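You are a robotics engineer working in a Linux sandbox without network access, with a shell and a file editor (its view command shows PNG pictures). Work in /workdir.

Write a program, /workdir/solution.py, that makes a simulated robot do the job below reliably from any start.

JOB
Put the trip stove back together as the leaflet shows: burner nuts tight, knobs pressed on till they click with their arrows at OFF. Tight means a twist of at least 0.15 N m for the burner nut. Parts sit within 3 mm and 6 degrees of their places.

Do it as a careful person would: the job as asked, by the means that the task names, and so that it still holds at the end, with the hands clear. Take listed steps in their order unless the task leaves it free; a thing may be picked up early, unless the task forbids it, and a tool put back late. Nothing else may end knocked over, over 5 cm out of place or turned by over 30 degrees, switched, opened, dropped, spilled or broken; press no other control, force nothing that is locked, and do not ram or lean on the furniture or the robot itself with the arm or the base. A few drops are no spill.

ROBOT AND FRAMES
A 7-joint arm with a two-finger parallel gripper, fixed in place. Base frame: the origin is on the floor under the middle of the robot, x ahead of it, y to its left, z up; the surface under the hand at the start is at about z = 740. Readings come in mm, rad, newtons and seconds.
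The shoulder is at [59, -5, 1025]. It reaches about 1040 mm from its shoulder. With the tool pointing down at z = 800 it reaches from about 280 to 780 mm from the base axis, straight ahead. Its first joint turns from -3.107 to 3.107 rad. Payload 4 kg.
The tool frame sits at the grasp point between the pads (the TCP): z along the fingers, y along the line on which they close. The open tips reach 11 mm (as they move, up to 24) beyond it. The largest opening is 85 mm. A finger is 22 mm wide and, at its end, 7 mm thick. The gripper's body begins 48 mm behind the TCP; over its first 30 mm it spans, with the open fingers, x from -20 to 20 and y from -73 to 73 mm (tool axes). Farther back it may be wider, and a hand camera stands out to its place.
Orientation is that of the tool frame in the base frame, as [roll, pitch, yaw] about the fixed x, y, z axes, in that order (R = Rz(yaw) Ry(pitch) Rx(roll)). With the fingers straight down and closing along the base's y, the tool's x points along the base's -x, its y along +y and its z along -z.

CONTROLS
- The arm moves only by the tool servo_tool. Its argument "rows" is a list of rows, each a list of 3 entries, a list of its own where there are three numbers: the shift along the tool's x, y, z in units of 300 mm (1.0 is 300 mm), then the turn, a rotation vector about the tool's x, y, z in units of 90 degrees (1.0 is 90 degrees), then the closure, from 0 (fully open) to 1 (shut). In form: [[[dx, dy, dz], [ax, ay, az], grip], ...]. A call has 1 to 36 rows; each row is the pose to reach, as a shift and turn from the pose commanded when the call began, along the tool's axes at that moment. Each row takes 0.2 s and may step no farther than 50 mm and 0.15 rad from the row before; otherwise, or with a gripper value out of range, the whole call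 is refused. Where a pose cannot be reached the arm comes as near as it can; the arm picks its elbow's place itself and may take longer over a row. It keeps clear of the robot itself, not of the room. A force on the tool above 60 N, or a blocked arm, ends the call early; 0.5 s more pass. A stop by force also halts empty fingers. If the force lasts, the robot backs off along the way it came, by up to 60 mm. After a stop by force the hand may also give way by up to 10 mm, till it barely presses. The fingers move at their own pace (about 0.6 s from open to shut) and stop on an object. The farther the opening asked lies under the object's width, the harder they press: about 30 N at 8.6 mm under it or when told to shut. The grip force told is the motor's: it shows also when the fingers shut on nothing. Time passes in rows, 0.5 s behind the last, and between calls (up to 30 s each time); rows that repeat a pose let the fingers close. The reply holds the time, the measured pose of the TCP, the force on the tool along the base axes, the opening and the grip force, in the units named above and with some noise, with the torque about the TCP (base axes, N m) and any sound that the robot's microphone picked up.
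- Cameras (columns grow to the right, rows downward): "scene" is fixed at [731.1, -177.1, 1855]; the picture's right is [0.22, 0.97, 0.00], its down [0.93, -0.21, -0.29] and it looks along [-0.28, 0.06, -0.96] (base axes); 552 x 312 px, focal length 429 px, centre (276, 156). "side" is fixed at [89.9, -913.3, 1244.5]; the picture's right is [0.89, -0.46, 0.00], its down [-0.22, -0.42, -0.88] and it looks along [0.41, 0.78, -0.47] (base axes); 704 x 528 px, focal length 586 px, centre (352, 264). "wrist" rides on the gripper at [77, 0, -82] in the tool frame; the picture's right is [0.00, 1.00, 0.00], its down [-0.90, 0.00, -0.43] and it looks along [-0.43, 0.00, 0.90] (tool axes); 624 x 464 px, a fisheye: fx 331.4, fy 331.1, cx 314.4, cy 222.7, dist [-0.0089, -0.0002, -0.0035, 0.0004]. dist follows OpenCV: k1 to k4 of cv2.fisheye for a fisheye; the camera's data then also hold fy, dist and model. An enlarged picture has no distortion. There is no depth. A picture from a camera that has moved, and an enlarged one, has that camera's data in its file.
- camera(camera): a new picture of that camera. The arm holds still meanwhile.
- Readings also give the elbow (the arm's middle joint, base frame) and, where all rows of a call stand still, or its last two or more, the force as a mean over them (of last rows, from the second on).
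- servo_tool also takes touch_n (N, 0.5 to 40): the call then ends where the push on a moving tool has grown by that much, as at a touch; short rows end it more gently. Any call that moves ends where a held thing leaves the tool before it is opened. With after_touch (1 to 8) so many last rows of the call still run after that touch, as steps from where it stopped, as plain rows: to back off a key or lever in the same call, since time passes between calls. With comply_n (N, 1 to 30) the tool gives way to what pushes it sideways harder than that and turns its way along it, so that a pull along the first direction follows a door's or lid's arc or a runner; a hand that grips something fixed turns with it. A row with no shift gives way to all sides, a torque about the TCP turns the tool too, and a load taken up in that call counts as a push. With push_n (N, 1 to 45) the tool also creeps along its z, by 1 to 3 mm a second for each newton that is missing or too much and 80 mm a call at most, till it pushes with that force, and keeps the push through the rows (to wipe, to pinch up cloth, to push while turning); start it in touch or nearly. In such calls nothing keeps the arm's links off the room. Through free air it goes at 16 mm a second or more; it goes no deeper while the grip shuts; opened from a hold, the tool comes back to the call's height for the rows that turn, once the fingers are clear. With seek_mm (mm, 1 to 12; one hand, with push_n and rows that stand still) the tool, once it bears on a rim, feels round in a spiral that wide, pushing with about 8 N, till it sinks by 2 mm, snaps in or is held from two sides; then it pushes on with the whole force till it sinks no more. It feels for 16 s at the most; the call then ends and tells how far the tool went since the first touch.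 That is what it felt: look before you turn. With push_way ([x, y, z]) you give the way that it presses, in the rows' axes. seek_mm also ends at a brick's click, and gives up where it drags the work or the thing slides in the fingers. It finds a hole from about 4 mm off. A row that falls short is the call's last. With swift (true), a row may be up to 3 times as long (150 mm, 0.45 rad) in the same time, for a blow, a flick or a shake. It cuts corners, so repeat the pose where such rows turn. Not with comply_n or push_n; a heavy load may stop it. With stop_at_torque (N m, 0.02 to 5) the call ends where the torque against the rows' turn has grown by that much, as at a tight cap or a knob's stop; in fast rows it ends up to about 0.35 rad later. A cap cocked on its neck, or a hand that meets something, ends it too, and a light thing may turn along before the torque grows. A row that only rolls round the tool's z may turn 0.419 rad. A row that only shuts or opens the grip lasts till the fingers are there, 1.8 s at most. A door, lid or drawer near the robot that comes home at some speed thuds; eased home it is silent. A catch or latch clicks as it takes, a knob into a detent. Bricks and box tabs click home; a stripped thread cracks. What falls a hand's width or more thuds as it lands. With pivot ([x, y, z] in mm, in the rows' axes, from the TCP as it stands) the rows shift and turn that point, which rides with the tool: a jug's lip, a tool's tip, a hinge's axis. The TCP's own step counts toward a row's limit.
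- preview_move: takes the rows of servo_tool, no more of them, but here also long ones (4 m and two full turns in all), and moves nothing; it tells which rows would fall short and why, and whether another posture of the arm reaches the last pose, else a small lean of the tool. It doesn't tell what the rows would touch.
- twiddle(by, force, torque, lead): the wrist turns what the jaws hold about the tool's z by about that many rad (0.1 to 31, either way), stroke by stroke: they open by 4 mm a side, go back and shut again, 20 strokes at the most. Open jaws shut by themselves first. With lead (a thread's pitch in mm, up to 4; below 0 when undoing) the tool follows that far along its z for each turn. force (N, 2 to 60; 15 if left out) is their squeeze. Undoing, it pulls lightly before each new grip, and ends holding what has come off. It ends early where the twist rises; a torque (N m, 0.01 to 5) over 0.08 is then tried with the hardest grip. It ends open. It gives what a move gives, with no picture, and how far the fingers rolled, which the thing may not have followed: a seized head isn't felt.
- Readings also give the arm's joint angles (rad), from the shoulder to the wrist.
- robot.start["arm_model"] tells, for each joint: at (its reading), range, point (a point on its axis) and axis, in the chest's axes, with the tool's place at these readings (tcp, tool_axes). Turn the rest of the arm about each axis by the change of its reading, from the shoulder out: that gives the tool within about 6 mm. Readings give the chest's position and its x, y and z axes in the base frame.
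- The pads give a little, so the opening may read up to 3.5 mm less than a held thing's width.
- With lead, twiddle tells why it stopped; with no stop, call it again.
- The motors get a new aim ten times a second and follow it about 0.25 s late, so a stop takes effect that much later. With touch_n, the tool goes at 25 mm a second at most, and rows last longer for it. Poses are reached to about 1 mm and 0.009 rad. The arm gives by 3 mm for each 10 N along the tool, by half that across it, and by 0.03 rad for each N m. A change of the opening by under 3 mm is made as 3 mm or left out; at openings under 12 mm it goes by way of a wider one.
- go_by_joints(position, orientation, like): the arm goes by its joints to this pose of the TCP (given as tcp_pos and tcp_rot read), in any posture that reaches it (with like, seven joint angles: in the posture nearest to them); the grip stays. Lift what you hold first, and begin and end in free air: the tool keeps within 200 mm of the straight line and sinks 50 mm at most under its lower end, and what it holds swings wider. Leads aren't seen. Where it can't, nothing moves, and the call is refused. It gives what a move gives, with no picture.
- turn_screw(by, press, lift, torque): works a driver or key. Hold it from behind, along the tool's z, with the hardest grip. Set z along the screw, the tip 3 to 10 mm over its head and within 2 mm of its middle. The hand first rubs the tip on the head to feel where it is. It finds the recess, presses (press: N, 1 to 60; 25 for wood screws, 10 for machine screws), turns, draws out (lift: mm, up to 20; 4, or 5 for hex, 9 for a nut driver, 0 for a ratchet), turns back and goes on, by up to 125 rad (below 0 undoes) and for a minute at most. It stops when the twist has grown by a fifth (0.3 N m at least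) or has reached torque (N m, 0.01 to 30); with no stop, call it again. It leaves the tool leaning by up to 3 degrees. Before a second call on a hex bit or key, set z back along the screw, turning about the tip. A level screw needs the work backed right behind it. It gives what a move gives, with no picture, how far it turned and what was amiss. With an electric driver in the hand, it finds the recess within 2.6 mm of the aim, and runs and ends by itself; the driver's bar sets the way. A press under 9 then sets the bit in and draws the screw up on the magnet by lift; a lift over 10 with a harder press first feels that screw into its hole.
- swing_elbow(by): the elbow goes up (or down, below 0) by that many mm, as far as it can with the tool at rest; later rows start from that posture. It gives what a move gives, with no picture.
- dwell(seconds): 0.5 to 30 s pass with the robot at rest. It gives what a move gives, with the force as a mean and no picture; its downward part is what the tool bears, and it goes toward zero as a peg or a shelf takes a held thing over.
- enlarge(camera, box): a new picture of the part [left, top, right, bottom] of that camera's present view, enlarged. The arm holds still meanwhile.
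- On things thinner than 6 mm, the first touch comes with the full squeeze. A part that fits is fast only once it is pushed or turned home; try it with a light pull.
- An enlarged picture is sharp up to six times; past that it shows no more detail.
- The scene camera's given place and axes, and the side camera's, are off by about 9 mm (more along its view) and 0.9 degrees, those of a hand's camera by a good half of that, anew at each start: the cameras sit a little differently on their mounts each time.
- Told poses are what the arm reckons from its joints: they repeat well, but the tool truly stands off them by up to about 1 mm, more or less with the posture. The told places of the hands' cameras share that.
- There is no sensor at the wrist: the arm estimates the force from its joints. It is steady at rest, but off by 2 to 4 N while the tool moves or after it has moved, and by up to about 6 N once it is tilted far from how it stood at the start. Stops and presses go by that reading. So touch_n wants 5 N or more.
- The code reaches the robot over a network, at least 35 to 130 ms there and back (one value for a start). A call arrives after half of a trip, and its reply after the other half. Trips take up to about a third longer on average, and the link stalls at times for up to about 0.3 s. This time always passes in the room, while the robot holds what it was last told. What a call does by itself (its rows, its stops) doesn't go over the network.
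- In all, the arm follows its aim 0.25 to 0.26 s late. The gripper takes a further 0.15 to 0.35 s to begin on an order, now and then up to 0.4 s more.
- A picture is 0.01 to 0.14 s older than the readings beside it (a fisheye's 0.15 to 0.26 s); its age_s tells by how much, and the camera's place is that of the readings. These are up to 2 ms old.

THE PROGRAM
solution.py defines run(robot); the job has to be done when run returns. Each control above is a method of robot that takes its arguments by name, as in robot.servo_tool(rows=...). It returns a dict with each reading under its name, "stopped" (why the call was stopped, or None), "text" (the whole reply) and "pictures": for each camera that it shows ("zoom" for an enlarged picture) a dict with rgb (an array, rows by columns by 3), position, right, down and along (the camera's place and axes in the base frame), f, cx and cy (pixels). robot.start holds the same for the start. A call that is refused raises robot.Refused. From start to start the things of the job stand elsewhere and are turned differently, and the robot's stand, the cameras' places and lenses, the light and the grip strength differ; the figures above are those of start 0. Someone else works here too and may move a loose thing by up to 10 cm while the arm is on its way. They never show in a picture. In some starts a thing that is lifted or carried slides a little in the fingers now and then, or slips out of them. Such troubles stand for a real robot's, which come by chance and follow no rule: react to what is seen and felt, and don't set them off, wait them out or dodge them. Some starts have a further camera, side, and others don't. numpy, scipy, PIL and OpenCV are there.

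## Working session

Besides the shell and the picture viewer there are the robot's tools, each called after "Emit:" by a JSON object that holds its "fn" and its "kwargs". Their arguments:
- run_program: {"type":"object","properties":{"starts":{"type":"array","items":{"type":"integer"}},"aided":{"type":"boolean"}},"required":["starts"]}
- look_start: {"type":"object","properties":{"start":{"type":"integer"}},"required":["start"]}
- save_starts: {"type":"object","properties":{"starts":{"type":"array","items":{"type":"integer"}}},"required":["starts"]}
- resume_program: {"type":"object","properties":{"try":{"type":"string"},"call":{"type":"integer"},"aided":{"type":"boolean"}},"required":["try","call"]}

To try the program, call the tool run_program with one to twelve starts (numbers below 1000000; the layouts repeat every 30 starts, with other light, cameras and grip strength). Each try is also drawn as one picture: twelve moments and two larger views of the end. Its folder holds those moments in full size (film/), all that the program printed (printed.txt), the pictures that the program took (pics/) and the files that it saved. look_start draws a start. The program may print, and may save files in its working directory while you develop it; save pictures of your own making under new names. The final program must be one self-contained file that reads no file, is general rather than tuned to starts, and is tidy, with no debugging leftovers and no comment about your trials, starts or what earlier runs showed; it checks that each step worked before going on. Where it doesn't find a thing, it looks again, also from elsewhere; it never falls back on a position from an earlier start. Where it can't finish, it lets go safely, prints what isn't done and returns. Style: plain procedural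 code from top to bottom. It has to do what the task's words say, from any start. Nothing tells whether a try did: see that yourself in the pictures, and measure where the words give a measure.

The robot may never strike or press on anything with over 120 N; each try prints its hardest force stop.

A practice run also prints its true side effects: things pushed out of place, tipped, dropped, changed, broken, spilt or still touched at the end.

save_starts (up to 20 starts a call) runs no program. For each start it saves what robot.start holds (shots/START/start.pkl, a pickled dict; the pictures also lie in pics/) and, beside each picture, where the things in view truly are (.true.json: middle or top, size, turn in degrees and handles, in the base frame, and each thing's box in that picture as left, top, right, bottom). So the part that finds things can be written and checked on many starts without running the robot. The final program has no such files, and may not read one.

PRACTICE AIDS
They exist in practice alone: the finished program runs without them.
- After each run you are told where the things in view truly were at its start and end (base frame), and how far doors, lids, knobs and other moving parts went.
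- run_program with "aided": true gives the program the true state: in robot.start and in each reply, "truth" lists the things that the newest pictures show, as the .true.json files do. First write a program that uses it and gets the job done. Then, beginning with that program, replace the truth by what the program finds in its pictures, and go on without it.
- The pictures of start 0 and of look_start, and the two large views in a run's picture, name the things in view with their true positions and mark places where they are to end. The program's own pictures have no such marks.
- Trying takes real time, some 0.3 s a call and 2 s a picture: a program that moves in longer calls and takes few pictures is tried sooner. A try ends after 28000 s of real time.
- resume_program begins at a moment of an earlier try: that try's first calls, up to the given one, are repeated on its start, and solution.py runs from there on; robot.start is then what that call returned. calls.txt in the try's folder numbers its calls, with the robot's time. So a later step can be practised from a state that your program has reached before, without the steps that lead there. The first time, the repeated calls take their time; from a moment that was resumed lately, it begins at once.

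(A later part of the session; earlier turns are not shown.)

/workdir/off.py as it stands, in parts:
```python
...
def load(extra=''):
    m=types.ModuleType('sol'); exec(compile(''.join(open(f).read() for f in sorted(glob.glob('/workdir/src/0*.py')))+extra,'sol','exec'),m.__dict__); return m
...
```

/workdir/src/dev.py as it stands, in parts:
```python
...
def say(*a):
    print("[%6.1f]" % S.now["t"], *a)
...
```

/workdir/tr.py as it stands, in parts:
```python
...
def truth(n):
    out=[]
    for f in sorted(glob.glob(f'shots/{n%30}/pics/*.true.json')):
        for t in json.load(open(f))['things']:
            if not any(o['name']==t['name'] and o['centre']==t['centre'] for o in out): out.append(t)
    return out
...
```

```bash
cd /workdir && cat src/03_see.py src/04_stove.py
```

```text
# ---------------------------------------------------------------- pictures

def told_camera(picture):
    axes = np.column_stack([picture["right"], picture["down"], picture["along"]])
    return np.array(picture["position"], float), Rotation.from_matrix(axes).as_matrix()


def corrected(camera, fix):
    return camera[0] + camera[1] @ fix[:3], camera[1] @ Rotation.from_rotvec(fix[3:]).as_matrix()


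def camera_at(pose):
    return pose[0] + pose[1] @ S.mount[0], pose[1] @ S.mount[1]


def project(view, points, camera=None):
    """Array columns and rows at which points appear in a view."""
    eye, axes = camera or corrected(view["camera"], S.fix)
    x, y, z = np.moveaxis((points - eye) @ axes, -1, 0)
    if "dist" in view:
        radius = np.maximum(np.hypot(x, y), 1e-9)
        angle = np.arctan2(radius, z)
        scale = angle * np.polyval([*view["dist"][::-1], 1], angle ** 2) / radius
    else:
        scale = 1 / np.maximum(z, 1e-3)
    return np.stack([view["cx"] + view["f"] * x * scale, view["cy"] + view.get("fy", view["f"]) * y * scale], -1) - 0.5


def look(at=None, radius=0.0):
    """A picture of the hand's camera: all of it, or enlarged round a point."""
    if at is None:
        view = dict(S.robot.camera(camera="wrist")["pictures"]["wrist"])
    else:
        camera = corrected(camera_at(tool_pose()), S.fix)
        size = np.array(S.lens["rgb"].shape[1::-1])
        half = np.clip(S.lens["f"] * radius / np.linalg.norm(at - camera[0]), 55, size[1] / 2 - 1)
        middle = np.clip(project(S.lens, at, camera), half, size - half)
        box = [int(v) for v in (*(middle - half), *(middle + half))]
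        view = dict(S.robot.enlarge(camera="wrist", box=box)["pictures"]["zoom"])
    view.update(camera=told_camera(view), tool=tool_pose(), opening=S.now["grip_width"],
                image=cv2.GaussianBlur(view["rgb"].astype(np.float32), (0, 0), 0.7 if at is None else 1.2))
    return view


def sample(view, pixels):
    pixels = pixels.astype(np.float32)
    return cv2.remap(view["image"], pixels[..., 0], pixels[..., 1], cv2.INTER_LINEAR, borderMode=cv2.BORDER_REPLICATE)


def behind_hand(view, points):
    position, axes = view["tool"]
    eye = (corrected(view["camera"], S.fix)[0] - position) @ axes
    sight = (points - position) @ axes - eye
    half, tip = view["opening"] / 2, tip_length(view["opening"])
    hidden = np.zeros(points.shape[:-1], bool)
    for x in (21, 16, 12, 8, 4, 0, -4, -8, -12):
        share = (x - eye[0]) / np.minimum(sight[..., 0], -1e-6)
        y, z = abs(eye[1] + share * sight[..., 1]), eye[2] + share * sight[..., 2]
        outer = np.interp(tip - z, [0, 18, 36, 60], [half + 10, half + 13, half + 24, 85])
        hidden |= (share < 1) & (z < (tip + 2 if x <= 12 else tip - 36)) & (y < outer) & ((y > half - 1.5) | (z < -42))
    return hidden


def behind_stove(eye, points):
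    origin, axes = S.stove
    eye, points = (eye - origin) @ axes, (points - origin) @ axes
    crossing = points + (eye - points) * (points[..., 2] / (points[..., 2] - eye[2]))[..., None]
    return (points[..., 2] < -8) & (abs(crossing[..., 0]) < 212) & (abs(crossing[..., 1]) < 127)


def in_sight(view, points):
    eye, axes = corrected(view["camera"], S.fix)
    pixels = project(view, points)
    sight = points - eye
    seen = (pixels > 3).all(-1) & (pixels < np.array(view["rgb"].shape[1::-1]) - 4).all(-1)
    seen &= (sight @ axes[:, 2] > 0.55 * np.linalg.norm(sight, axis=-1)) & ~behind_hand(view, points)
    return seen if S.stove is None else seen & ~behind_stove(eye, points)


def plan_view(view, middle, half, cell):
    """A view redrawn on a level square: its points, their colours and which of them are in sight."""
    steps = np.arange(-int(half / cell), int(half / cell) + 1) * cell
    points = middle + np.stack([*np.meshgrid(steps, steps), np.zeros((len(steps),) * 2)], -1)
    return points, sample(view, project(view, points)), in_sight(view, points)


# ---------------------------------------------------------------- outlines
# An outline is an array of rows: a point on an edge, the level outward normal there, and the sort of
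# edge: any, one at a foot (seen only on the side that faces the camera), or one that is white inside.
ANY, FOOT, WHITE = 0, 1, 2


def circle(radius, z, sort=ANY):
    angles = np.linspace(0, 2 * np.pi, int(np.clip(4 * radius, 20, 96)), endpoint=False)
    x, y = np.cos(angles), np.sin(angles)
    return np.column_stack([radius * x, radius * y, 0 * x + z, x, y, 0 * x, 0 * x + sort])


def polygon(corners, z, spacing, sort=ANY):
    """The corners go round anticlockwise."""
    rows = []
    for a, b in zip(np.array(corners, float), np.roll(corners, -1, 0)):
        length = np.linalg.norm(b - a)
        for share in np.linspace(0, 1, max(6, int(length / spacing)) + 4)[2:-2]:
            rows.append([*(a + share * (b - a)), z, (b[1] - a[1]) / length, (a[0] - b[0]) / length, 0, sort])
    return np.array(rows)


def rectangle(x, y, z, spacing, sort=ANY):
    return polygon([(-x, -y), (x, -y), (x, y), (-x, y)], z, spacing, sort)


STOVE_OUTLINE = rectangle(208, 123, -1.4, 6, WHITE)


def edge_field(channels, seen, weak, power):
    """Unit complex numbers that point across the edges, faded out where these are weaker than weak.

    With power 1 they point to the darker side; power 2 doubles the angle, so that the side does not count."""
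    slopes = -(cv2.Sobel(channels, cv2.CV_32F, 1, 0) + 1j * cv2.Sobel(channels, cv2.CV_32F, 0, 1)) / 8
    field = np.atleast_3d(slopes ** power).mean(-1)
    return field / (abs(field) + weak ** power) * cv2.erode(seen.astype(np.uint8), np.ones((3, 3)))


def votes(field, outline, yaw, cell, power):
    """For each cell, the share of the outline that lies on edges if its middle is put there."""
    points = (outline[:, :3] @ about_z(yaw).T)[:, :2] / cell
    size = int(abs(points).max()) + 2
    kernel = np.zeros((2 * size + 1,) * 2, np.complex64)
    columns, rows = np.rint(points + size).astype(int).T
    np.add.at(kernel, (rows, columns), ((outline[:, 3] + 1j * outline[:, 4]) * np.exp(1j * yaw)) ** power / len(outline))
    return sum(cv2.filter2D(part(field).astype(np.float32), -1, np.ascontiguousarray(part(kernel)),
                            borderType=cv2.BORDER_CONSTANT) for part in (np.real, np.imag))


def find_edges(view, outline, pose, reach):
    """Looks across an outline for the nearest clear edges, up to reach mm away.

    Gives the outline's points in sight, the pixels of their edges, the way across each in mm per pixel,
    and the contrast there."""
    points, normals = pose[0] + outline[:, :3] @ pose[1].T, outline[:, 3:6] @ pose[1].T
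    eye, axes = corrected(view["camera"], S.fix)
    distance = np.linalg.norm(eye - points, axis=1)
    seen = in_sight(view, points) & ((outline[:, 6] != FOOT) | (((eye - points) * normals).sum(1) > 0.05 * distance))
    if not seen.any():
        return outline[:0, :3], np.zeros((0, 2)), np.zeros((0, 2)), np.zeros(0)
    points, normals = points[seen], normals[seen]
    scale = view["f"] / (distance[seen] if "dist" in view else (points - eye) @ axes[:, 2])
    pixels = project(view, points)
    along = project(view, points + np.cross(pose[1][:, 2], normals) * 0.1) - pixels
    along /= np.linalg.norm(along, axis=1)[:, None]
    across = along[:, ::-1] * [-1, 1]
    count = int(2 * reach * scale.mean()) + 4
    steps = np.arange(-count, count + 1) * 0.5
    profile = sum(sample(view, (pixels + shift * along)[:, None] + steps[:, None] * across[:, None])
                  for shift in (-1.5, 0, 1.5)) / 3
    change = profile[:, :-2] - profile[:, 2:]
    slope = np.where(outline[seen, 6:] == WHITE, 1.7 * change[..., 2].clip(0), np.linalg.norm(change, axis=-1))
    peak = (slope[:, 1:-1] >= slope[:, 2:]) & (slope[:, 1:-1] >= slope[:, :-2])
    best = (slope[:, 1:-1] * peak * np.exp(-(steps[2:-2] / steps[-1]) ** 2)).argmax(1) + 1
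    index = np.arange(len(best))
    before, at, after = (slope[index, best + k] for k in (-1, 0, 1))
    offset = steps[best + 1] + 0.5 * np.clip(0.5 * (before - after) / np.minimum(before - 2 * at + after, -1e-6), -1, 1)
    contrast = at * peak[index, best - 1] / (profile[index, best + 1].mean(-1) + 30)
    return outline[seen, :3], pixels + offset[:, None] * across, across / scale[:, None], contrast


def misfit(view, edges, pose, camera=None):
    points, pixels, across, _ = edges
    return ((project(view, pose[0] + points @ pose[1].T, camera) - pixels) * across).sum(1)


def clear_edges(view, outline, pose, reach):
    edges = find_edges(view, outline, pose, reach)
    return [values[edges[3] > 0.04] for values in edges]


def shifted(pose, change):
    return pose[0] + pose[1] @ change[:3], pose[1] @ Rotation.from_rotvec(change[3:]).as_matrix()


def fit(view, outline, pose, slack, reaches):
    """Moves a pose till the outline lies on the view's edges. slack: how far it may well be off, in
    its own axes (three shifts, three turns); 0 holds a value fast."""
    slack, amounts = np.array(slack, float), np.zeros(6)
    camera = corrected(view["camera"], S.fix)
    for reach in reaches:
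        edges = clear_edges(view, outline, shifted(pose, amounts * slack), reach)
        if len(edges[0]) < 8:
            break
        amounts = least_squares(
            lambda v: np.r_[misfit(view, edges, shifted(pose, v * slack), camera), 0.3 * v],
            amounts, loss="cauchy", f_scale=max(0.2, reach / 3), max_nfev=20).x
    return shifted(pose, amounts * slack)


def support(view, outline, pose, tolerance=0.5):
    """The share of an outline that is in sight, and the share of that which lies on edges."""
    edges = find_edges(view, outline, pose, 1.5 * tolerance)
    if len(edges[0]) < 8:
        return 0.0, 0.0
    on_edge = (abs(misfit(view, edges, pose)) < tolerance) & (edges[3] > 0.04)
    return len(on_edge) / (len(outline) - (outline[:, 6] == FOOT).sum() / 2), on_edge.mean()


# ---------------------------------------------------------------- finding the stove

def spot_stove(view):
    """The pose of the white rectangle that faces the robot, or None."""
    middle = view["tool"][0] * [1, 1, 0] + (TABLE_Z + STOVE_HEIGHT) * UP
    points, colours, seen = plan_view(view, middle, 640, 4.0)
    field = edge_field(cv2.GaussianBlur(np.log(colours[..., 2] + 20), (0, 0), 1.6), seen, 0.04, 1)
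    whiteness = cv2.blur(colours[..., 2] / (colours[..., 0] + 10) * seen, (40, 40)) / (cv2.blur(seen * 1.0, (40, 40)) + 1e-3)
    best = (-1.0, None)
    for yaw in bearing(middle) - np.pi / 2 + np.arange(-1.3, 1.3, 0.04):
        score = votes(field, STOVE_OUTLINE, yaw, 4.0, 1) * whiteness
        cell = np.unravel_index(score.argmax(), score.shape)
        if score[cell] > best[0]:
            best = score[cell], (points[cell], about_z(yaw))
    pose = fit(view, STOVE_OUTLINE, best[1], (20, 20, 10, 0.02, 0.02, 0.05), (20, 12, 6, 3))
    share, good = support(view, STOVE_OUTLINE, pose, 2.0)
    return (pose[0], about_z(yaw_of(pose[1]))) if share > 0.45 and good > 0.7 else None


def calibrate():
    """Fits the stove's pose and the true place of the hand's camera to views of the white top."""
    views = []
    for x, y, z, turn, lean in ((0, -60, 280, 0, -0.23), (-115, 0, 135, 1.57, 0), (0, -20, 110, 0, 0.3),
                                (115, 0, 135, -1.57, 0), (0, 0, 110, 0, -0.42)):
        goal = on_stove(x, y, z), attitude(back_heading() + turn, lean)
        follow(between(S.aim, goal) + [goal] * 2)
        views.append(look())
    quality = solve_calibration(views)
    bare = np.array([[x, y, 0] for x in (-180, -20, 20, 180) for y in (-30, 0, 30, 55)])
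    S.white = np.median(sample(views[0], project(views[0], S.stove[0] + bare @ S.stove[1].T)[None])[0], axis=0)
    return views if quality > 0.7 else None


def solve_calibration(views):
    rough = S.stove
    slack = np.array([6, 6, 6, 0.01, 0.01, 0.01, 20, 20, 20, 0.05])

    def unpack(amounts):
        values = amounts * slack
        return values[:6], shifted(rough, np.r_[values[6:9], 0, 0, values[9]])

    def errors(amounts, found):
        fix, stove = unpack(amounts)
        return np.concatenate([misfit(view, edges, stove, corrected(view["camera"], fix))
                               for view, edges in zip(views, found)] + [0.3 * amounts])

    seen = [fit(view, STOVE_OUTLINE, rough, (10, 10, 10, 0.02, 0.02, 0.02), (16, 8, 3)) for view in views]
    amounts = np.zeros(10)
    for reach in (3.0, 2.0, 1.5):
        found = [clear_edges(view, STOVE_OUTLINE, pose, reach) for view, pose in zip(views, seen)]
        amounts = least_squares(errors, amounts, args=(found,), loss="soft_l1" if reach > 2 else "cauchy", f_scale=0.4).x
        S.fix, S.stove = unpack(amounts)
        seen = [S.stove] * len(views)
    return np.mean([support(view, STOVE_OUTLINE, S.stove, 1.0)[1] for view in views])


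def find_stove():
    """Finds the stove and calibrates the camera on it. Gives the views that were taken of it."""
    for heading in (0.25, -0.3, 0.8, -0.85, 1.35):
        S.stove, S.fix = None, np.zeros(6)
        go_home(heading)
        S.stove = spot_stove(look())
        views = None if S.stove is None else calibrate()
        if views:
            return views
    raise GiveUp("the stove was not found")


def stove_in_place():
    share, good = support(look(), STOVE_OUTLINE, S.stove, 1.8)
    return share < 0.15 or good > 0.4


def viewpoint(point, distance):
    """A reachable pose from which the camera looks down on a point as steeply as it can."""
    heading = bearing(point)
    poses = []
    for slant in (0, 0.12, -0.12, 0.25, -0.25, 0.37, 0.5, 0.62):
        axes = attitude(heading, -0.23 - slant)
        eye = point + about_z(heading) @ [-distance * np.sin(slant), 0, distance * np.cos(slant)]
        poses.append((eye - axes @ S.mount[0], axes))
    return min(poses, key=reach_fault)


def begin(robot):
    S.robot, S.now, S.lens = robot, robot.start, robot.start["pictures"]["wrist"]
    S.aim = tool_pose()
    S.closure = 0.0
    first, second = S.now["arm_model"]["point"][:2]
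    S.shoulder = S.now["chest position"] + np.array([first[0], first[1], second[2]]) @ S.now["chest axes"]
    eye, axes = told_camera(S.lens)
    S.mount = (eye - S.aim[0]) @ S.aim[1], S.aim[1].T @ axes
    S.fix, S.stove, S.loose, S.mounted = np.zeros(6), None, [], []
```

```bash
cd /workdir && cat src/05_parts.py src/06_plan.py
```

```text
# ---------------------------------------------------------------- finding the parts

def outline_of(kind):
    spec = KINDS[kind]
    if "circles" not in spec:
        return rectangle(*spec["half"], spec["height"] - 1, 2.5)
    rings = [circle(radius, z) for radius, z in spec["circles"]]
    return np.vstack(rings if kind == PAN else rings + [circle(spec["circles"][0][0], 0, FOOT)])


OUTLINES = {kind: outline_of(kind) for kind in KINDS}
RIMS = {kind: circle(*spec["circles"][0]) if "circles" in spec else OUTLINES[kind] for kind, spec in KINDS.items()}
ARROW = polygon([(-15.5, 0), (-2.3, -3.85), (-2.3, 3.85)], 24.5, 1, WHITE)
KNOB_OUTLINE = np.vstack([OUTLINES[KNOB], ARROW])


def colours_at(view, pose, points):
    """The colours, against the stove's white, of those of a part's points that are in sight."""
    points = pose[0] + points @ pose[1].T
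    return ((sample(view, project(view, points)[None])[0] + 2) / S.white)[in_sight(view, points)]


def right_colour(view, kind, pose):
    rim, inward = RIMS[kind], KINDS[kind]["half"][1] * (1 if "rack" in KINDS[kind] else 0.3)
    colours = colours_at(view, pose, rim[:, :3] - inward * rim[:, 3:6])
    if not len(colours):
        return False
    red, blue = np.median(colours[:, ::2] / colours[:, 1:2], axis=0)
    return {PAN: red < 1.5 and blue > 0.65, BRASS: blue < 0.65, COPPER: red > 1.2 and blue < 0.8,
            KNOB: red > 1.35 and blue > 0.74, SCREEN: red < 0.92}.get(kind, 0.85 < red < 1.27 and blue > 0.8)


def arrow_pose(view, pose):
    """A knob's pose, turned so that the arrow in the model lies on the white one."""
    def contrast(axes):
        white = colours_at(view, (pose[0], axes), np.array([[-x, y, 24.5] for x in (4, 6, 8, 10) for y in (-1, 0, 1)]))
        red = colours_at(view, (pose[0], axes), np.array([[x, y, 24.5] for x in (1, 5, 9) for y in (-2, 2)]))
        return np.mean(white[:, 1]) - np.mean(red[:, 1]) if len(white) > 6 and len(red) else -1

    axes = max((pose[1] @ about_z(turn) for turn in np.arange(0, 2 * np.pi, 0.07)), key=contrast)
    return fit(view, KNOB_OUTLINE, (pose[0], axes), (1, 1, 0, 0, 0, 0.1), (1.5, 0.8))


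def find_kind(view, kind, middle, half, yaws=(0.0,), least=0.58):
    """Upright parts of a kind that stand at the level of middle, within half of it; the best first."""
    rim = RIMS[kind]
    distance = np.linalg.norm(middle + rim[0, 2] * UP - view["camera"][0])
    cell = float(np.clip(distance / 280, 0.7, 1.3))
    points, colours, seen = plan_view(view, middle + rim[0, 2] * UP, half + KINDS[kind]["half"][0] + 3, cell)
    field = edge_field(cv2.GaussianBlur(np.log(colours + 20), (0, 0), 0.8), seen, 0.02, 2)
    scores = np.array([votes(field, rim, yaw, cell, 2) for yaw in yaws])
    score = scores.max(0) * (np.linalg.norm((points - middle)[..., :2], axis=-1) <= half)
    rows, columns = np.nonzero((score >= least) & (score >= cv2.dilate(score, np.ones((9, 9)))))
    found = []
    for row, column in sorted(zip(rows, columns), key=lambda at: -score[at])[:60]:
        pose = points[row, column] - rim[0, 2] * UP, about_z(yaws[scores[:, row, column].argmax()])
        part = dict(kind=kind, pose=pose, score=score[row, column], distance=np.linalg.norm(pose[0] - view["camera"][0]))
        if not any(overlap(part, other) for other in found) and right_colour(view, kind, pose):
            slack = (2, 2, 0, 0, 0, 0) if "circles" in KINDS[kind] else (5, 2, 0, 0, 0, 0.03)
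            part["pose"] = fit(view, OUTLINES[kind], pose, slack, (2.0, 1.0))
            found.append(part)
    return found


def footprint(kind, pose):
    """A part as a box with rounded corners: x, y, yaw, half sizes without the rounding, rounding, top."""
    length, width = KINDS[kind]["half"]
    return [*pose[0][:2], yaw_of(pose[1]), length - width, 0, width, pose[0][2] + KINDS[kind]["height"]]


def side_distance(points, boxes):
    """How far each of the points lies beside each of the boxes."""
    boxes = np.array(boxes, float)
    way = (points[..., 0, None] - boxes[:, 0] + 1j * (points[..., 1, None] - boxes[:, 1])) * np.exp(-1j * boxes[:, 2])
    x, y = abs(way.real) - boxes[:, 3], abs(way.imag) - boxes[:, 4]
    return np.hypot(x.clip(0), y.clip(0)) + np.minimum(np.maximum(x, y), 0) - boxes[:, 5]


def overlap(part, other):
    room = KINDS[part["kind"]]["half"][1] + (12 if part["kind"] == other["kind"] and "rack" in KINDS[part["kind"]] else -4)
    return side_distance(part["pose"][0], [footprint(other["kind"], other["pose"])])[0] < room


def missing(kind):
    return (4 if "rack" in KINDS[kind] else 2) - sum(part["kind"] == kind for part in S.mounted)


def table_point(point, kind=PAN):
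    """The point under this one at which a loose part's foot lies."""
    return np.array([point[0], point[1], S.stove[0][2] - STOVE_HEIGHT + KINDS[kind].get("rack", 0)])


def note_parts(view, kinds, middle, half):
    """Brings the list of loose parts up to date with what a view shows round a point of the table."""
    for kind in [kind for kind in kinds if missing(kind)]:
        yaws = np.arange(0, np.pi, 0.05) if "rack" in KINDS[kind] else (0.0,)
        for part in find_kind(view, kind, table_point(middle, kind), half, yaws):
            if side_distance(part["pose"][0], [stove_boxes()[0]])[0] > 0:
                note(part)


def note(part):
    """Of two finds in the same spot, the clearer and nearer one stays."""
    rivals = [other for other in S.loose if overlap(part, other) or overlap(other, part)]
    if all(trust(other) <= trust(part) for other in rivals):
        S.loose = [other for other in S.loose if not any(other is rival for rival in rivals)] + [part]


def trust(part):
    return part["score"] - part["distance"] / 1000 + 0.15 * (part["kind"] == PAN)


def forget(part):
    S.loose = [other for other in S.loose if other is not part]


def find_leaflet(views):
    """The middle of the leaflet's lower edge and its axes: a grey patch that no view sees through."""
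    grey = None
    for view in views:
        points, colours, seen = plan_view(view, on_stove(0, 260, -STOVE_HEIGHT), 480, 4.0)
        ratio = np.where(seen, np.minimum((colours[..., 2] + 2) / (colours[..., 0] + 2) * S.white[0] / S.white[2], 0.9), 9)
        grey = ratio if grey is None else np.minimum(grey, ratio)
    field = edge_field(cv2.GaussianBlur(np.minimum(grey, 0.9).astype(np.float32), (0, 0), 1.2), grey < 9, 0.02, 1)
    behind = (points - S.stove[0]) @ S.stove[1][:, 1] > 190
    best = 0.15, (on_stove(0, 140, -STOVE_HEIGHT), S.stove[1]), 330
    for yaw in yaw_of(S.stove[1]) + np.arange(-0.5, 0.5, 0.04):
        score = votes(field, rectangle(208, 95, 0, 6), yaw, 4.0, 1) * behind
        cell = np.unravel_index(score.argmax(), score.shape)
        if score[cell] > best[0]:
            best = score[cell], (points[cell] - about_z(yaw) @ [0, 95, 0], about_z(yaw)), 215
    S.leaflet = best[1:]


def survey(kinds, again=False):
    """Looks over the table from above; again: from other places than the first time."""
    views = []
    for x, y, z, distance, half in SECOND_SURVEY if again else FIRST_SURVEY:
        racks = z > 0
        if racks and not any("rack" in KINDS[kind] for kind in kinds):
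            continue
        travel(viewpoint(on_stove(x, y, z), distance))
        views.append(look())
        note_parts(views[-1], [kind for kind in kinds if ("rack" in KINDS[kind]) == racks], on_stove(x, y), half)
    return views


# ---------------------------------------------------------------- keeping clear of things

def stove_boxes():
    local = [(0, 0, 208, 123, 2, 0), (218, 40, 6, 20, 2, -8), (0, 112, 198, 6, 2, 24)]
    local += [(x, y, 5, 6, 3, 24) for x in (-200.5, 200.5) for y in (-79, 100)]
    local += [(x, y, 0, 0, 9, 12) for x, y in SOCKETS] + [(x, y, 0, 0, 4, 13) for x, y in STEMS]
    local += [(x, y, 0, 0, radius, top) for x, y in POSTS for radius, top in ((9, 32), (3, STUD_TIP))]
    return [[*on_stove(x, y)[:2], yaw_of(S.stove[1]), a, b, rounding, S.stove[0][2] + top]
            for x, y, a, b, rounding, top in local]


def obstacles(but=None):
    parts = [part for part in S.loose + S.mounted if part is not but]
    racks = [[*part["pose"][0][:2], yaw_of(part["pose"][1]), 80, 16, 10, part["pose"][0][2] + 22]
             for part in S.loose if "rack" in KINDS[part["kind"]]]
    return np.array(stove_boxes() + racks + [footprint(part["kind"], part["pose"]) for part in parts])


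def hand_shape(opening, held=None):
    """Balls (x, y, z, radius) in the tool's frame that fill the hand and the part that it holds."""
    half, tip = opening / 2, tip_length(opening)
    finger = [(x, half + 3.5, tip - 3.5, 4) for x in (-7.5, 0, 7.5)] + [(x, half + 4.5, tip - 20, 5.5) for x in (-6, 6)]
    finger += [(x, half + 9, tip - 40, 9) for x in (-4, 4)]
    finger += [(0, half + 19, tip - 54, 14), (0, 34 + 0.27 * opening, -60, 18), (0, 20, -68, 22)]
    balls = [(x, side * y, z, radius) for x, y, z, radius in finger for side in (-1, 1)]
    balls += [(0, 0, -115, 46), (0, 0, -175, 48), (0, 0, -240, 52), (0, 0, -310, 65), (*(S.mount[0] - 10 * UP), 28)]
    if held is not None:
        rim = RIMS[held["kind"]][::5, :3] * [1, 1, 0]
        balls += [(*point, 2) for point in held["grip"][0] + (np.vstack([rim, rim / 2]) + 2 * UP) @ held["grip"][1].T]
    return np.array(balls, float)


def ball_places(poses, shape):
    return np.array([position + shape[:, :3] @ axes.T for position, axes in poses])


def room_gap(poses, shape):
    """The least distance to the leaflet and to the end of the stretch of table that is looked over."""
    places = ball_places(poses, shape)
    (origin, axes), half = S.leaflet
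    x, y, z = np.moveaxis((places - origin) @ axes, -1, 0)
    leaflet = np.maximum.reduce([abs(x) - half, (0.5 * z - y) / 1.12, y - 200, z - 290])
    return (np.minimum(leaflet, 650 + (places - S.stove[0]) @ S.stove[1][:, 0]) - shape[:, 3]).min()


def clearance(poses, shape, boxes):
    places = ball_places(poses, shape)
    beside, over = side_distance(places, boxes), places[..., 2, None] - boxes[:, 6]
    gaps = np.hypot(beside.clip(0), over.clip(0)) + np.minimum(np.maximum(beside, over), 0) - shape[:, 3, None]
    return min(gaps.min(), room_gap(poses, shape))


def route(stops, shape, margin=16.0):
    """Poses through the stops, raised where something is in the way and kept within reach."""
    poses = [stops[0]] + [pose for a, b in zip(stops, stops[1:]) for pose in between(a, b, 14)]
    places, boxes = ball_places(poses, shape), obstacles()
    room = (shape[:, 3, None] + margin) ** 2 - side_distance(places, boxes).clip(0) ** 2
    floors = np.where(room > 0, boxes[:, 6] + np.sqrt(room.clip(0)), 0).max(-1)
    floors = np.maximum(floors, S.stove[0][2] - STOVE_HEIGHT + margin + shape[:, 3])
    heights = np.array([pose[0][2] for pose in poses]) + (floors - places[..., 2]).max(1).clip(0)
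    heights = np.array([heights[max(0, i - 4):i + 5].max() for i in range(len(poses))])
    heights = np.minimum(np.maximum.accumulate(heights), np.maximum.accumulate(heights[::-1])[::-1])
    path = []
    for i in [*range(0, len(poses) - 1, 3), len(poses) - 1]:
        position, axes = np.array([*poses[i][0][:2], heights[i]]), poses[i][1]
        span = wrist_of((position, axes)) - S.shoulder
        limits = np.sqrt(np.maximum(np.square(WRIST_RANGE) - span[2] ** 2, 170 ** 2))
        position[:2] += span[:2] * (np.clip(np.hypot(*span[:2]), *limits) / np.hypot(*span[:2]) - 1)
        path.append((position, axes))
    return path + [stops[-1]]


def travel(goal, held=None):
    """Takes the hand, with what it holds, to a pose by a way that is free. True if it got there."""
    shape = hand_shape(max(S.now["grip_width"], (1 - S.closure) * FULL_OPENING), held)
    ends = [(pose[0] - S.stove[0]) @ S.stove[1] for pose in (S.aim, goal)]
    choices = [[S.aim, goal]]
    for (x, y, z), axes in zip(ends, (S.aim[1], goal[1])):
        if y > 40:
            choices += [[S.aim, (on_stove(x + shift, 20, z), axes), goal] for shift in (0, -50)]
    paths = [route(stops, shape) for stops in choices]
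    path = min(paths, key=lambda poses: len(poses) + max(0, 30 - room_gap(poses[2:-2] or poses, shape)))
    rows = []
    for pose in path:
        last = rows[-1] if rows else S.aim
        if np.linalg.norm(pose[0] - last[0]) + 100 * np.linalg.norm(pose[1] - last[1]) > 0.01:
            rows += between(last, pose, 46)
    return follow(rows + [goal] * 2)


def holding(kind, pose, heading, lean):
    """The tool's pose that holds an upright part, with the lowest corner of the fingertips at the set height."""
    spec, axes = KINDS[kind], attitude(heading, lean)
    aside = np.clip(20 * lean, -4, 4) if spec["height"] < 12 else 0
    tips = pose[0] + about_z(heading) @ [-aside, 0, spec["tips"] + 11 * abs(np.sin(lean))]
    return tips - axes[:, 2] * tip_length(spec["width"]), axes


def grip_of(tool, pose):
    """A part's pose in the tool's frame."""
    return (pose[0] - tool[0]) @ tool[1], tool[1].T @ pose[1]


def carrying(pose, grip):
    """The tool's pose that puts a gripped part at a pose."""
    axes = pose[1] @ grip[1].T
    return pose[0] - axes @ grip[0], axes


def lifted(pose, height):
    return pose[0] + height * UP, pose[1]


def plan_grasp(part, place, avoid=()):
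    """The best way to take a part and set it at its place: the tool's pose at the part, the opening to
    come with, and the part's pose as it is taken and as it is to stand."""
    kind, (position, axes) = part["kind"], part["pose"]
    spec = KINDS[kind]
    if "rack" in spec:
        ways = [(yaw_of(axes) + a, yaw_of(place[1]) + b) for a in (0, np.pi) for b in (0, np.pi)]
    elif kind == KNOB:
        ways = [(yaw_of(axes) + turn, yaw_of(place[1]) + turn) for turn in np.arange(-3, 3, 0.2)]
    else:
        ways = [(back_heading() + turn, back_heading()) for turn in np.arange(-3, 3, 0.2)]
    boxes, lift = obstacles(part), 125 if kind == SCREEN else 70
    best = (np.inf,)
    for heading, final in ways:
        taken, placed = (position, about_z(heading)), (place[0], about_z(final))
        for lean in sorted(np.arange(-0.48, 0.41, 0.04), key=abs):
            pick, put = holding(kind, taken, heading, lean), holding(kind, placed, final, lean)
            cost = 60 * abs(lean) + 3 * abs(wrap(heading - final)) + 4 * abs(wrap(final - back_heading()))
            cost += 20 * sum(abs(wrap(heading - other)) < 0.5 for other in avoid)
            cost += 10 * sum(reach_fault(pose) for pose in (pick, lifted(pick, lift), put, lifted(put, 70)))
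            for spare in (16, 11, 7):
                if cost >= best[0]:
                    break
                opening = spec["width"] + spare
                gap = clearance([pick, lifted(pick, 30)], hand_shape(opening), boxes)
                gap = min(gap, clearance([put], hand_shape(spec["width"] + 8)[10:], boxes))
                total = cost + (16 - spare) + 0.5 * max(0, 20 - gap) + 10 * max(0, 5 - gap)
                if total < best[0]:
                    best = total, pick, opening, taken, placed
    return best[1:]


def hover(pick, part):
    """A pose over a grasp from which the camera sees all of the part."""
    rim = part["pose"][0] + RIMS[part["kind"]][:, :3] @ part["pose"][1].T
    shape, boxes = hand_shape(KINDS[part["kind"]]["width"] + 16), obstacles()
    choices = [(pick[0] + height * UP - back * pick[1][:, 0] * [1, 1, 0], pick[1])
               for height in (65, 90, 125) for back in (0, 25, 50)]
    return min(choices, key=lambda pose: 10 * reach_fault(pose) + 0.05 * np.linalg.norm(pose[0] - pick[0])
               + 60 * behind_stove(camera_at(pose)[0], rim).mean() + max(0, 15 - clearance([pose], shape, boxes)))
```

```bash
cd /workdir && cat src/07_job.py src/dev.py mock.py off.py tr.py
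```

```text
# ---------------------------------------------------------------- taking a part

def top_of(kind, pose):
    return pose[0] + pose[1][:, 2] * KINDS[kind]["height"]


def in_hand(kind):
    return abs(S.now["grip_width"] - KINDS[kind]["width"]) < 3.5 and S.now["grip_force"] > 8


def choose(kind):
    """The loose part of a kind to take next. Looks round the table when none is known."""
    for again in (False, True, None):
        known = sorted((part for part in S.loose if part["kind"] == kind), key=lambda part: -part["score"])
        if known:
            return min(known[:missing(kind)], key=lambda part: np.linalg.norm(part["pose"][0] - S.shoulder) - 300 * part["score"])
        if again is not None:
            survey([other for other in KINDS if ("rack" in KINDS[other]) == ("rack" in KINDS[kind])], again)
    raise GiveUp(f"no loose {kind} was found")


def closer_look(part, pick):
    """Looks at a part from just over it. Gives it as it lies now, or None if it is not there."""
    kind, (position, axes) = part["kind"], part["pose"]
    travel(hover(pick, part))
    view = look(top_of(kind, part["pose"]), KINDS[kind]["half"][0] + 55)
    forget(part)
    if "rack" in KINDS[kind]:
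        found = find_kind(view, kind, position, 40, yaw_of(axes) + np.arange(-0.1, 0.11, 0.025), 0.5)
        found = [other for other in found if abs((other["pose"][0] - position) @ axes[:, 1]) < 20]
    else:
        note_parts(view, [other for other in KINDS if "circles" in KINDS[other] and other != kind], position, 85)
        found = find_kind(view, kind, position, 30, least=0.45)
    if not found:
        return None
    fresh = found[0]
    if kind == KNOB:
        fresh["pose"] = arrow_pose(view, fresh["pose"])
    S.loose = [other for other in S.loose if not overlap(fresh, other) and not overlap(other, fresh)] + [fresh]
    return fresh


def look_round(point, kind):
    """Searches the table round a point from higher up."""
    travel(viewpoint(table_point(point, kind) + KINDS[kind]["height"] * UP, 290))
    note_parts(look(), [other for other in KINDS if ("rack" in KINDS[other]) == ("rack" in KINDS[kind])], point, 220)


def approach(kind, place, avoid):
    """Finds a part and comes over it. Gives the part and the plan for it, or None."""
    part = choose(kind)
    plan = plan_grasp(part, place, avoid)
    for _ in range(3):
        S.closure = 1 - min(FULL_OPENING, KINDS[kind]["width"] + 16) / FULL_OPENING
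        fresh = closer_look(part, plan[0])
        if fresh is None:
            look_round(part["pose"][0], kind)
            return None
        shift = (fresh["pose"][0] - part["pose"][0]) @ part["pose"][1]
        part, plan = fresh, plan_grasp(fresh, place, avoid)
        if np.hypot(*shift[:2]) < 12 and ("rack" not in KINDS[kind] or abs(shift[1]) < 4):
            break
    return part, plan


def grasp(part, plan):
    """Takes a part and lifts it clear. Gives what is held, or None."""
    kind, spec = part["kind"], KINDS[part["kind"]]
    pick, opening, taken, _ = plan
    above = lifted(pick, spec["height"] - spec["tips"] + 8)
    S.closure = 1 - opening / FULL_OPENING
    if np.linalg.norm(above[1] - S.aim[1]) > 0.3 or np.hypot(*(above[0] - S.aim[0])[:2]) > 8:
        travel(lifted(above, 22))
    settle(*above) if "rack" in spec else move(*above)
    rise(pick[0][2] - tool_pose()[0][2], step=5, touch_n=7)
    short = tool_pose()[0][2] - pick[0][2]
    say("grasp", kind, "short %.1f" % short, S.now["stopped"] or "", "lean %.2f" % np.arcsin(-pick[1][2, 0]), "open", opening)
    if short > 3:
        rise(40)
        return None
    if S.now["stopped"]:
        rise(1.2)
    jaws(0)
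    say("shut", S.now["grip_width"], S.now["grip_force"], S.now["ft_force"])
    if not in_hand(kind):
        jaws(opening)
        rise(40)
        return None
    grip = grip_of(tool_pose(), taken)
    grip[0][1] = 0
    forget(part)
    if "rack" in spec:
        rise(28, step=10)
    return dict(kind=kind, grip=grip, origin=taken)


# ---------------------------------------------------------------- setting a part in

def held_pose(held):
    position, axes = tool_pose()
    return position + axes @ held["grip"][0], axes @ held["grip"][1]


def measure_grip(held):
    """Looks at the part in the hand and corrects its pose in the tool's frame."""
    kind, expected = held["kind"], held_pose(held)
    view = look(top_of(kind, expected), KINDS[kind]["half"][0] * 1.15 + 8)
    outline = KNOB_OUTLINE if kind == KNOB else OUTLINES[kind]
    slack = (3, 0.5, 3, 0, 0.02, 0) if "rack" in KINDS[kind] else (3, 1, 3, 0, 0.03, 0.05 * (kind == KNOB))
    poses = [fit(view, outline, shifted(expected, np.array([x, 0, z, 0, 0, 0])), slack, (2.5, 1.2, 0.6))
             for x, z in ((0, 0), (0, -3), (-3, 0), (3, 0))]
    scores = [support(view, outline, pose, 0.3)[1] for pose in poses]
    pose = poses[int(np.argmax(np.array(scores) + [0.03, 0, 0, 0]))]
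    change = grip_of(expected, pose)
    say("in hand", kind, change[0], np.degrees(Rotation.from_matrix(change[1]).as_rotvec()), np.array(scores))
    if max(scores) > 0.4 and np.linalg.norm(change[0][::2]) > 1.5:
        held["grip"] = grip_of(view["tool"], pose)
        held["grip"][0][1] = 0
    return max(scores) > 0.4


def insert(held, placed, entry, enough):
    """Lowers a held part on to its place, from entry over it. True once its foot is within enough of it."""
    kind = held["kind"]
    travel(lifted(carrying(placed, held["grip"]), entry + 9), held)
    if not in_hand(kind):
        return False
    say("stove ok", stove_in_place())
    for offset in ((0, 0), (0, 0), (1.3, 0), (-1.3, 0), (0, 1.3), (0, -1.3), (2, 2), (-2, -2), (2, -2), (-2, 2)):
        if not any(offset):
            measure_grip(held)
        goal = carrying((placed[0] + placed[1] @ [*offset, 0], placed[1]), held["grip"])
        settle(*lifted(goal, entry + 4))
        rise(goal[0][2] - 3 - tool_pose()[0][2], step=4, touch_n=8)
        gap = tool_pose()[0][2] - goal[0][2]
        say("insert", kind, offset, "gap %.1f" % gap, (tool_pose()[0] - goal[0])[:2], S.now["ft_force"], S.now["grip_width"], (S.now["stopped"] or "")[:60])
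        if not in_hand(kind):
            return False
        if gap < enough:
            return True
        rise(entry + 9 - gap, step=10)
    return False


def let_go(kind, height=45):
    jaws(KINDS[kind]["width"] + 10)
    rise(height)
    follow([S.aim])


def seated(kind, placed):
    """Looks whether a part sits at its place."""
    view = look(top_of(kind, placed), KINDS[kind]["half"][0] * 1.15 + 10)
    pose = arrow_pose(view, placed) if kind == KNOB else placed
    slack = (2, 2, 2, 0, 0.01, 0.01) if "rack" in KINDS[kind] else (2, 2, 2, 0.02, 0.02, 0.05 * (kind == KNOB))
    outline = KNOB_OUTLINE if kind == KNOB else OUTLINES[kind]
    pose = fit(view, outline, pose, slack, (2.5, 1.2, 0.6))
    shift, turn = grip_of(placed, pose)
    good = support(view, outline, pose, 0.4)[1]
    say("seated", kind, shift, np.degrees(Rotation.from_matrix(turn).as_rotvec()), "%.2f" % good)
    return good > 0.4 and np.linalg.norm(shift) < 3


def tighten(place):
    """Runs a nut that sits on its stud down the thread and draws it tight."""
    opening, start = KINDS[NUT]["width"] + 9, back_heading()
    foot = S.nut_foot
    tool = holding(NUT, (np.array([*place[0][:2], foot]), None), start - 0.0, 0)
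    move(*lifted(tool, 4))
    heading = bearing(place[0])
    turned = 0.0
    for _ in range(10):
        height = tool[0][2] - turned / (2 * np.pi)
        first = np.array([*tool[0][:2], height]), attitude(heading + 2.3)
        here = heading + wrap(yaw_of(S.aim[1] @ FLIP) - heading)
        count = int(np.ceil(abs(heading + 2.3 - here) / 0.38))
        follow([(S.aim[0], attitude(here + (heading + 2.3 - here) * k / count)) for k in range(1, count + 1)])
        settle(*first)
        jaws(0)
        say("nut grip", S.now["grip_width"], S.now["ft_force"], S.now["moment"], S.now["joint angles"])
        if not in_hand(NUT):
            jaws(opening)
            return False
        origin = S.aim[0]
        follow([(origin - turn / (2 * np.pi) * UP, attitude(heading + 2.3 - turn)) for turn in np.linspace(0, 4.6, 14)[1:]],
               stop_at_torque=0.25)
        stroke = 2.3 - wrap(yaw_of(tool_pose()[1] @ FLIP) - heading)
        turned += stroke
        stopped = S.now["stopped"]
        say("stroke %.2f %.1f" % (stroke, turned), S.now["tcp_pos"], S.now["ft_force"], S.now["moment"], (stopped or "")[:70])
        if stopped:
            break
        jaws(opening)
    for _ in range(3):
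        S.now = S.robot.twiddle(by=8, force=15, torque=0.25, lead=1)
        S.aim, S.closure = tool_pose(), 1 - S.now["grip_width"] / FULL_OPENING
        say("twiddle", S.now["tcp_pos"], S.now["moment"], S.now["joint angles"], S.now["text"][-130:].replace("\n", " | "))
        if S.now["stopped"]:
            break
    tight = bool(S.now["stopped"])
    rise(25)
    move(*lifted(tool, 40))
    follow([S.aim] * 2)
    return tight


def press_knob(place):
    """Takes a knob that sits on its stem by the rib, which lines the arrow up, and presses it home."""
    axes = attitude(yaw_of(place[1]))
    down = np.array([*place[0][:2], S.stove[0][2] + 3.4 + 12 + 1.5 + tip_length(9)])
    rise(26)
    S.closure = 1 - 19 / FULL_OPENING
    settle(down + 16 * UP, axes)
    rise(-16, step=4, touch_n=7)
    jaws(0)
    say("rib", S.now["grip_width"], tool_pose()[0] - down, S.now["ft_force"])
    heard = False
    for force in (12, 24, 34):
        follow([S.aim] * 6, push_n=force)
        say("press", force, tool_pose()[0] - down, S.now["ft_force"], S.now["text"].split("heard")[1:])
        heard |= "heard" in S.now["text"]
    jaws(22)
    rise(40)
    follow([S.aim])
    return heard


def mount(kind, place):
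    """Fetches a part of a kind and sets it at its place."""
    entry, enough = {NUT: (9, 7.8), KNOB: (12, 5), BAR: (12, 2), SCREEN: (24, 2)}.get(kind, (STUD_TIP - KINDS[kind]["seat"], 2))
    avoid = []
    for _ in range(8):
        found = approach(kind, place, avoid)
        if found is None:
            continue
        part, plan = found
        held = grasp(part, plan)
        if held is None:
            avoid.append(yaw_of(plan[0][1] @ FLIP))
            continue
        if not insert(held, plan[3], entry, enough):
            say("LOST" if not in_hand(kind) else "STUCK", kind, S.now["text"][-300:])
            if in_hand(kind):
                raise GiveUp(f"a {kind} does not go in")
            point = tool_pose()[0]
            look()
            S.closure = 0.0
            look_round(point, kind)
            continue
        S.nut_foot = held_pose(held)[0][2]
        if kind in (NUT, KNOB):
            jaws(KINDS[kind]["width"] + 9)
            done = tighten(place) if kind == NUT else press_knob(place)
        else:
            let_go(kind)
            done = True
        if not (seated(kind, place if kind == KNOB else plan[3]) and done):
            say("NOT SEATED", kind)
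        S.mounted.append(dict(kind=kind, pose=place))
        return
    raise GiveUp(f"a {kind} could not be mounted")


def steps():
    """The leaflet's steps in their order: a kind of part and its place on the stove (x, y, turn)."""
    burners = [(kind, (x, y, np.pi / 2)) for kind in (PAN, BRASS, COPPER, PLATE, NUT) for x, y in POSTS[::-1]]
    return (burners + [(KNOB, (x, y, np.pi / 2)) for x, y in STEMS[::-1]]
            + [(BAR, place) for place in BAR_PLACES] + [(SCREEN, place) for place in SCREEN_PLACES])


def run(robot):
    begin(robot)
    try:
        views = find_stove()
        say("stove", S.stove[0], np.degrees(yaw_of(S.stove[1])), S.fix[:3], np.degrees(S.fix[3:]))
        S.leaflet = (on_stove(0, 140, -STOVE_HEIGHT), S.stove[1]), 330
        find_leaflet(views + survey(list(KINDS)))
        say("found", {kind: sum(part["kind"] == kind for part in S.loose) for kind in KINDS})
        for kind, (x, y, turn) in steps():
            mount(kind, (on_stove(x, y, KINDS[kind]["seat"]), S.stove[1] @ about_z(turn)))
        travel((on_stove(0, -60, 280), attitude(back_heading(), -0.23)))
        look()
    except GiveUp as reason:
        print("Not done:", reason)


# ================= development only
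import pickle, time
DEVLOG = []
_look = look
def look(at=None, radius=0.0):
    import inspect
    view = _look(at, radius)
    rec = {k: v for k, v in view.items() if k not in ("image", "rgb")}
    rec.update(png=cv2.imencode(".png", view["rgb"], [cv2.IMWRITE_PNG_COMPRESSION, 1])[1], tag=inspect.stack(0)[1].function, t=S.now["t"], zoom=at is not None, at=at,
               truth=S.now.get("truth"), joints=S.now["joint angles"],
               state={k: v for k, v in vars(S).items() if k not in ("robot", "now", "lens")})
    with open("log.pkl", "ab") as f:
        pickle.dump(rec, f)
    return view
def say(*a):
    print("[%6.1f]" % S.now["t"], *a)
np.set_printoptions(precision=2, suppress=True, linewidth=200)
# smoke test: kinematic robot that always returns the start picture
import tr,numpy as np,runpy,sys,os
from scipy.spatial.transform import Rotation as R
class Robot:
    class Refused(Exception): pass
    def __init__(s,n): s.start=tr.start(n); s.p=np.array(s.start['tcp_pos']); s.R=R.from_euler('xyz',s.start['tcp_rot']).as_matrix()
    def rep(s): return dict({k:v for k,v in s.start.items()},tcp_pos=s.p.tolist(),tcp_rot=R.from_matrix(s.R).as_euler('xyz').tolist(),**{'joint angles':[0]*7})
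    def servo_tool(s,rows,**k):
        import json; json.dumps(rows)
        s.p=s.p+s.R@rows[-1][0]*300; s.R=s.R@R.from_rotvec(np.array(rows[-1][1])*np.pi/2).as_matrix(); return s.rep()
    def go_by_joints(s,position,orientation,like): s.p=np.array(position); s.R=R.from_euler('xyz',orientation).as_matrix(); return s.rep()
    def camera(s,camera): return {'pictures':s.start['pictures']}
    def enlarge(s,camera,box): return {'pictures':{'zoom':s.start['pictures']['wrist']}}
r=Robot(0); os.makedirs('/tmp/m',exist_ok=True); g=runpy.run_path('solution.py'); os.chdir('/tmp/m'); g['run'](r)
import glob,pickle,cv2,numpy as np,types,sys
def load(extra=''):
    m=types.ModuleType('sol'); exec(compile(''.join(open(f).read() for f in sorted(glob.glob('/workdir/src/0*.py')))+extra,'sol','exec'),m.__dict__); return m
def prep(m,view,zoom=False):
    view['image']=cv2.GaussianBlur(view['rgb'].astype(np.float32),(0,0),1.2 if zoom else .7); return view
def log(run,m=None):
    out=[]
    with open(glob.glob(f'/workdir/runs/{run}*')[0]+'/log.pkl','rb') as f:
        while True:
            try: r=pickle.load(f)
            except EOFError: break
            r['rgb']=cv2.imdecode(r.pop('png'),1); out.append(prep(m,r,r['zoom']))
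    return out
def restore(m,v):
    for k,x in v['state'].items(): setattr(m.S,k,x)
np.set_printoptions(precision=2,suppress=True,linewidth=200)
import json,glob,pickle,numpy as np
def truth(n):
    out=[]
    for f in sorted(glob.glob(f'shots/{n%30}/pics/*.true.json')):
        for t in json.load(open(f))['things']:
            if not any(o['name']==t['name'] and o['centre']==t['centre'] for o in out): out.append(t)
    return out
def start(n): return pickle.load(open(f'shots/{n}/start.pkl','rb'))
def stove(n):
    t=[t for t in truth(n) if t['name']=='trip stove'][0]; a=np.radians(t['yaw'])
    return np.array([t['centre'][0]-8*np.cos(a),t['centre'][1]-8*np.sin(a),t['foot_top_z'][0]+55]),a
```

```bash
cd /workdir && cat src/0*.py src/dev.py > solution.py && cat > x3.py <<'E'
import off,tr,numpy as np,time
m=off.load('\ndef say(*a): pass\n'); S=m.S
print(tr.truth(0)[:30])
E
python3 x3.py | cut -c1-3500; python3 -m pyflakes solution.py 2>&1 | head; nproc
```

```text
[{'name': 'trip stove', 'centre': [445.0, -108.0, 792.0], 'size': [436.0, 250.0, 104.0], 'yaw': -91.0, 'tilt': 0, 'foot_top_z': [740.0, 844.0], 'box': [192, 109, 364, 233]}, {'name': 'drip pan', 'centre': [270.0, 202.0, 748.0], 'size': [104.0, 104.0, 16.0], 'yaw': -94.0, 'tilt': 0, 'foot_top_z': [740.0, 756.0], 'box': [346, 75, 382, 109]}, {'name': 'brass flame ring', 'centre': [509.0, 430.0, 744.0], 'size': [54.0, 54.0, 8.0], 'yaw': -61.0, 'tilt': 0, 'foot_top_z': [740.0, 748.0], 'box': [457, 144, 477, 164]}, {'name': 'copper simmer ring', 'centre': [329.0, 337.0, 744.0], 'size': [42.0, 42.0, 8.0], 'yaw': 71.0, 'tilt': 0, 'foot_top_z': [740.0, 748.0], 'box': [407, 95, 422, 109]}, {'name': 'copper simmer ring', 'centre': [628.0, 204.0, 744.0], 'size': [42.0, 42.0, 8.0], 'yaw': -11.0, 'tilt': 0, 'foot_top_z':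 [740.0, 748.0], 'box': [394, 206, 410, 222]}, {'name': 'black burner plate', 'centre': [254.0, -57.0, 744.0], 'size': [58.0, 57.0, 8.0], 'yaw': -88.0, 'tilt': 0, 'foot_top_z': [740.0, 748.0], 'box': [264, 96, 285, 115]}, {'name': 'brass flame ring', 'centre': [289.0, 422.0, 744.0], 'size': [54.0, 54.0, 8.0], 'yaw': -12.0, 'tilt': 0, 'foot_top_z': [740.0, 748.0], 'box': [429, 75, 448, 93]}, {'name': 'black burner plate', 'centre': [256.0, -145.0, 744.0], 'size': [58.0, 57.0, 8.0], 'yaw': 19.0, 'tilt': 0, 'foot_top_z': [740.0, 748.0], 'box': [234, 102, 255, 122]}, {'name': 'drip pan', 'centre': [410.0, 215.0, 748.0], 'size': [104.0, 104.0, 16.0], 'yaw': -163.0, 'tilt': 0, 'foot_top_z': [740.0, 756.0], 'box': [364, 118, 402, 154]}, {'name': 'iron grate bar', 'centre': [310.0, -382.0, 779.0], 'size': [10.0, 156.0, 63.0], 'yaw': -90.0, 'tilt': 0, 'foot_top_z': [748.0, 811.0], 'box': [152, 117, 167, 171]}, {'name': 'iron grate bar', 'centre': [310.0, -424.0, 779.0], 'size': [10.0, 156.0, 63.0], 'yaw': -90.0, 'tilt': 0, 'foot_top_z': [748.0, 811.0], 'box': [136, 115, 152, 175]}, {'name': 'green windscreen', 'centre': [471.0, -450.0, 802.0], 'size': [180.0, 6.0, 108.0], 'yaw': -90.0, 'tilt': 2, 'foot_top_z': [748.0, 856.0], 'box': [96, 193, 180, 216]}, {'name': 'green windscreen', 'centre': [425.0, -450.0, 802.0], 'size': [180.0, 6.0, 108.0], 'yaw': -90.0, 'tilt': 2, 'foot_top_z': [748.0, 856.0], 'box': [94, 174, 177, 200]}, {'name': 'iron grate bar', 'centre': [310.0, -466.0, 779.0], 'size': [10.0, 156.0, 63.0], 'yaw': -90.0, 'tilt': 0, 'foot_top_z': [748.0, 811.0], 'box': [120, 118, 136, 178]}, {'name': 'iron grate bar', 'centre': [310.0, -508.0, 779.0], 'size': [10.0, 156.0, 63.0], 'yaw': -90.0, 'tilt': 0, 'foot_top_z': [748.0, 811.0], 'box': [104, 121, 120, 181]}, {'name':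 'green windscreen', 'centre': [551.0, -450.0, 802.0], 'size': [180.0, 6.0, 108.0], 'yaw': -90.0, 'tilt': 2, 'foot_top_z': [748.0, 856.0], 'box': [99, 224, 185, 248]}]
python3.13: No module named pyflakes
2
```

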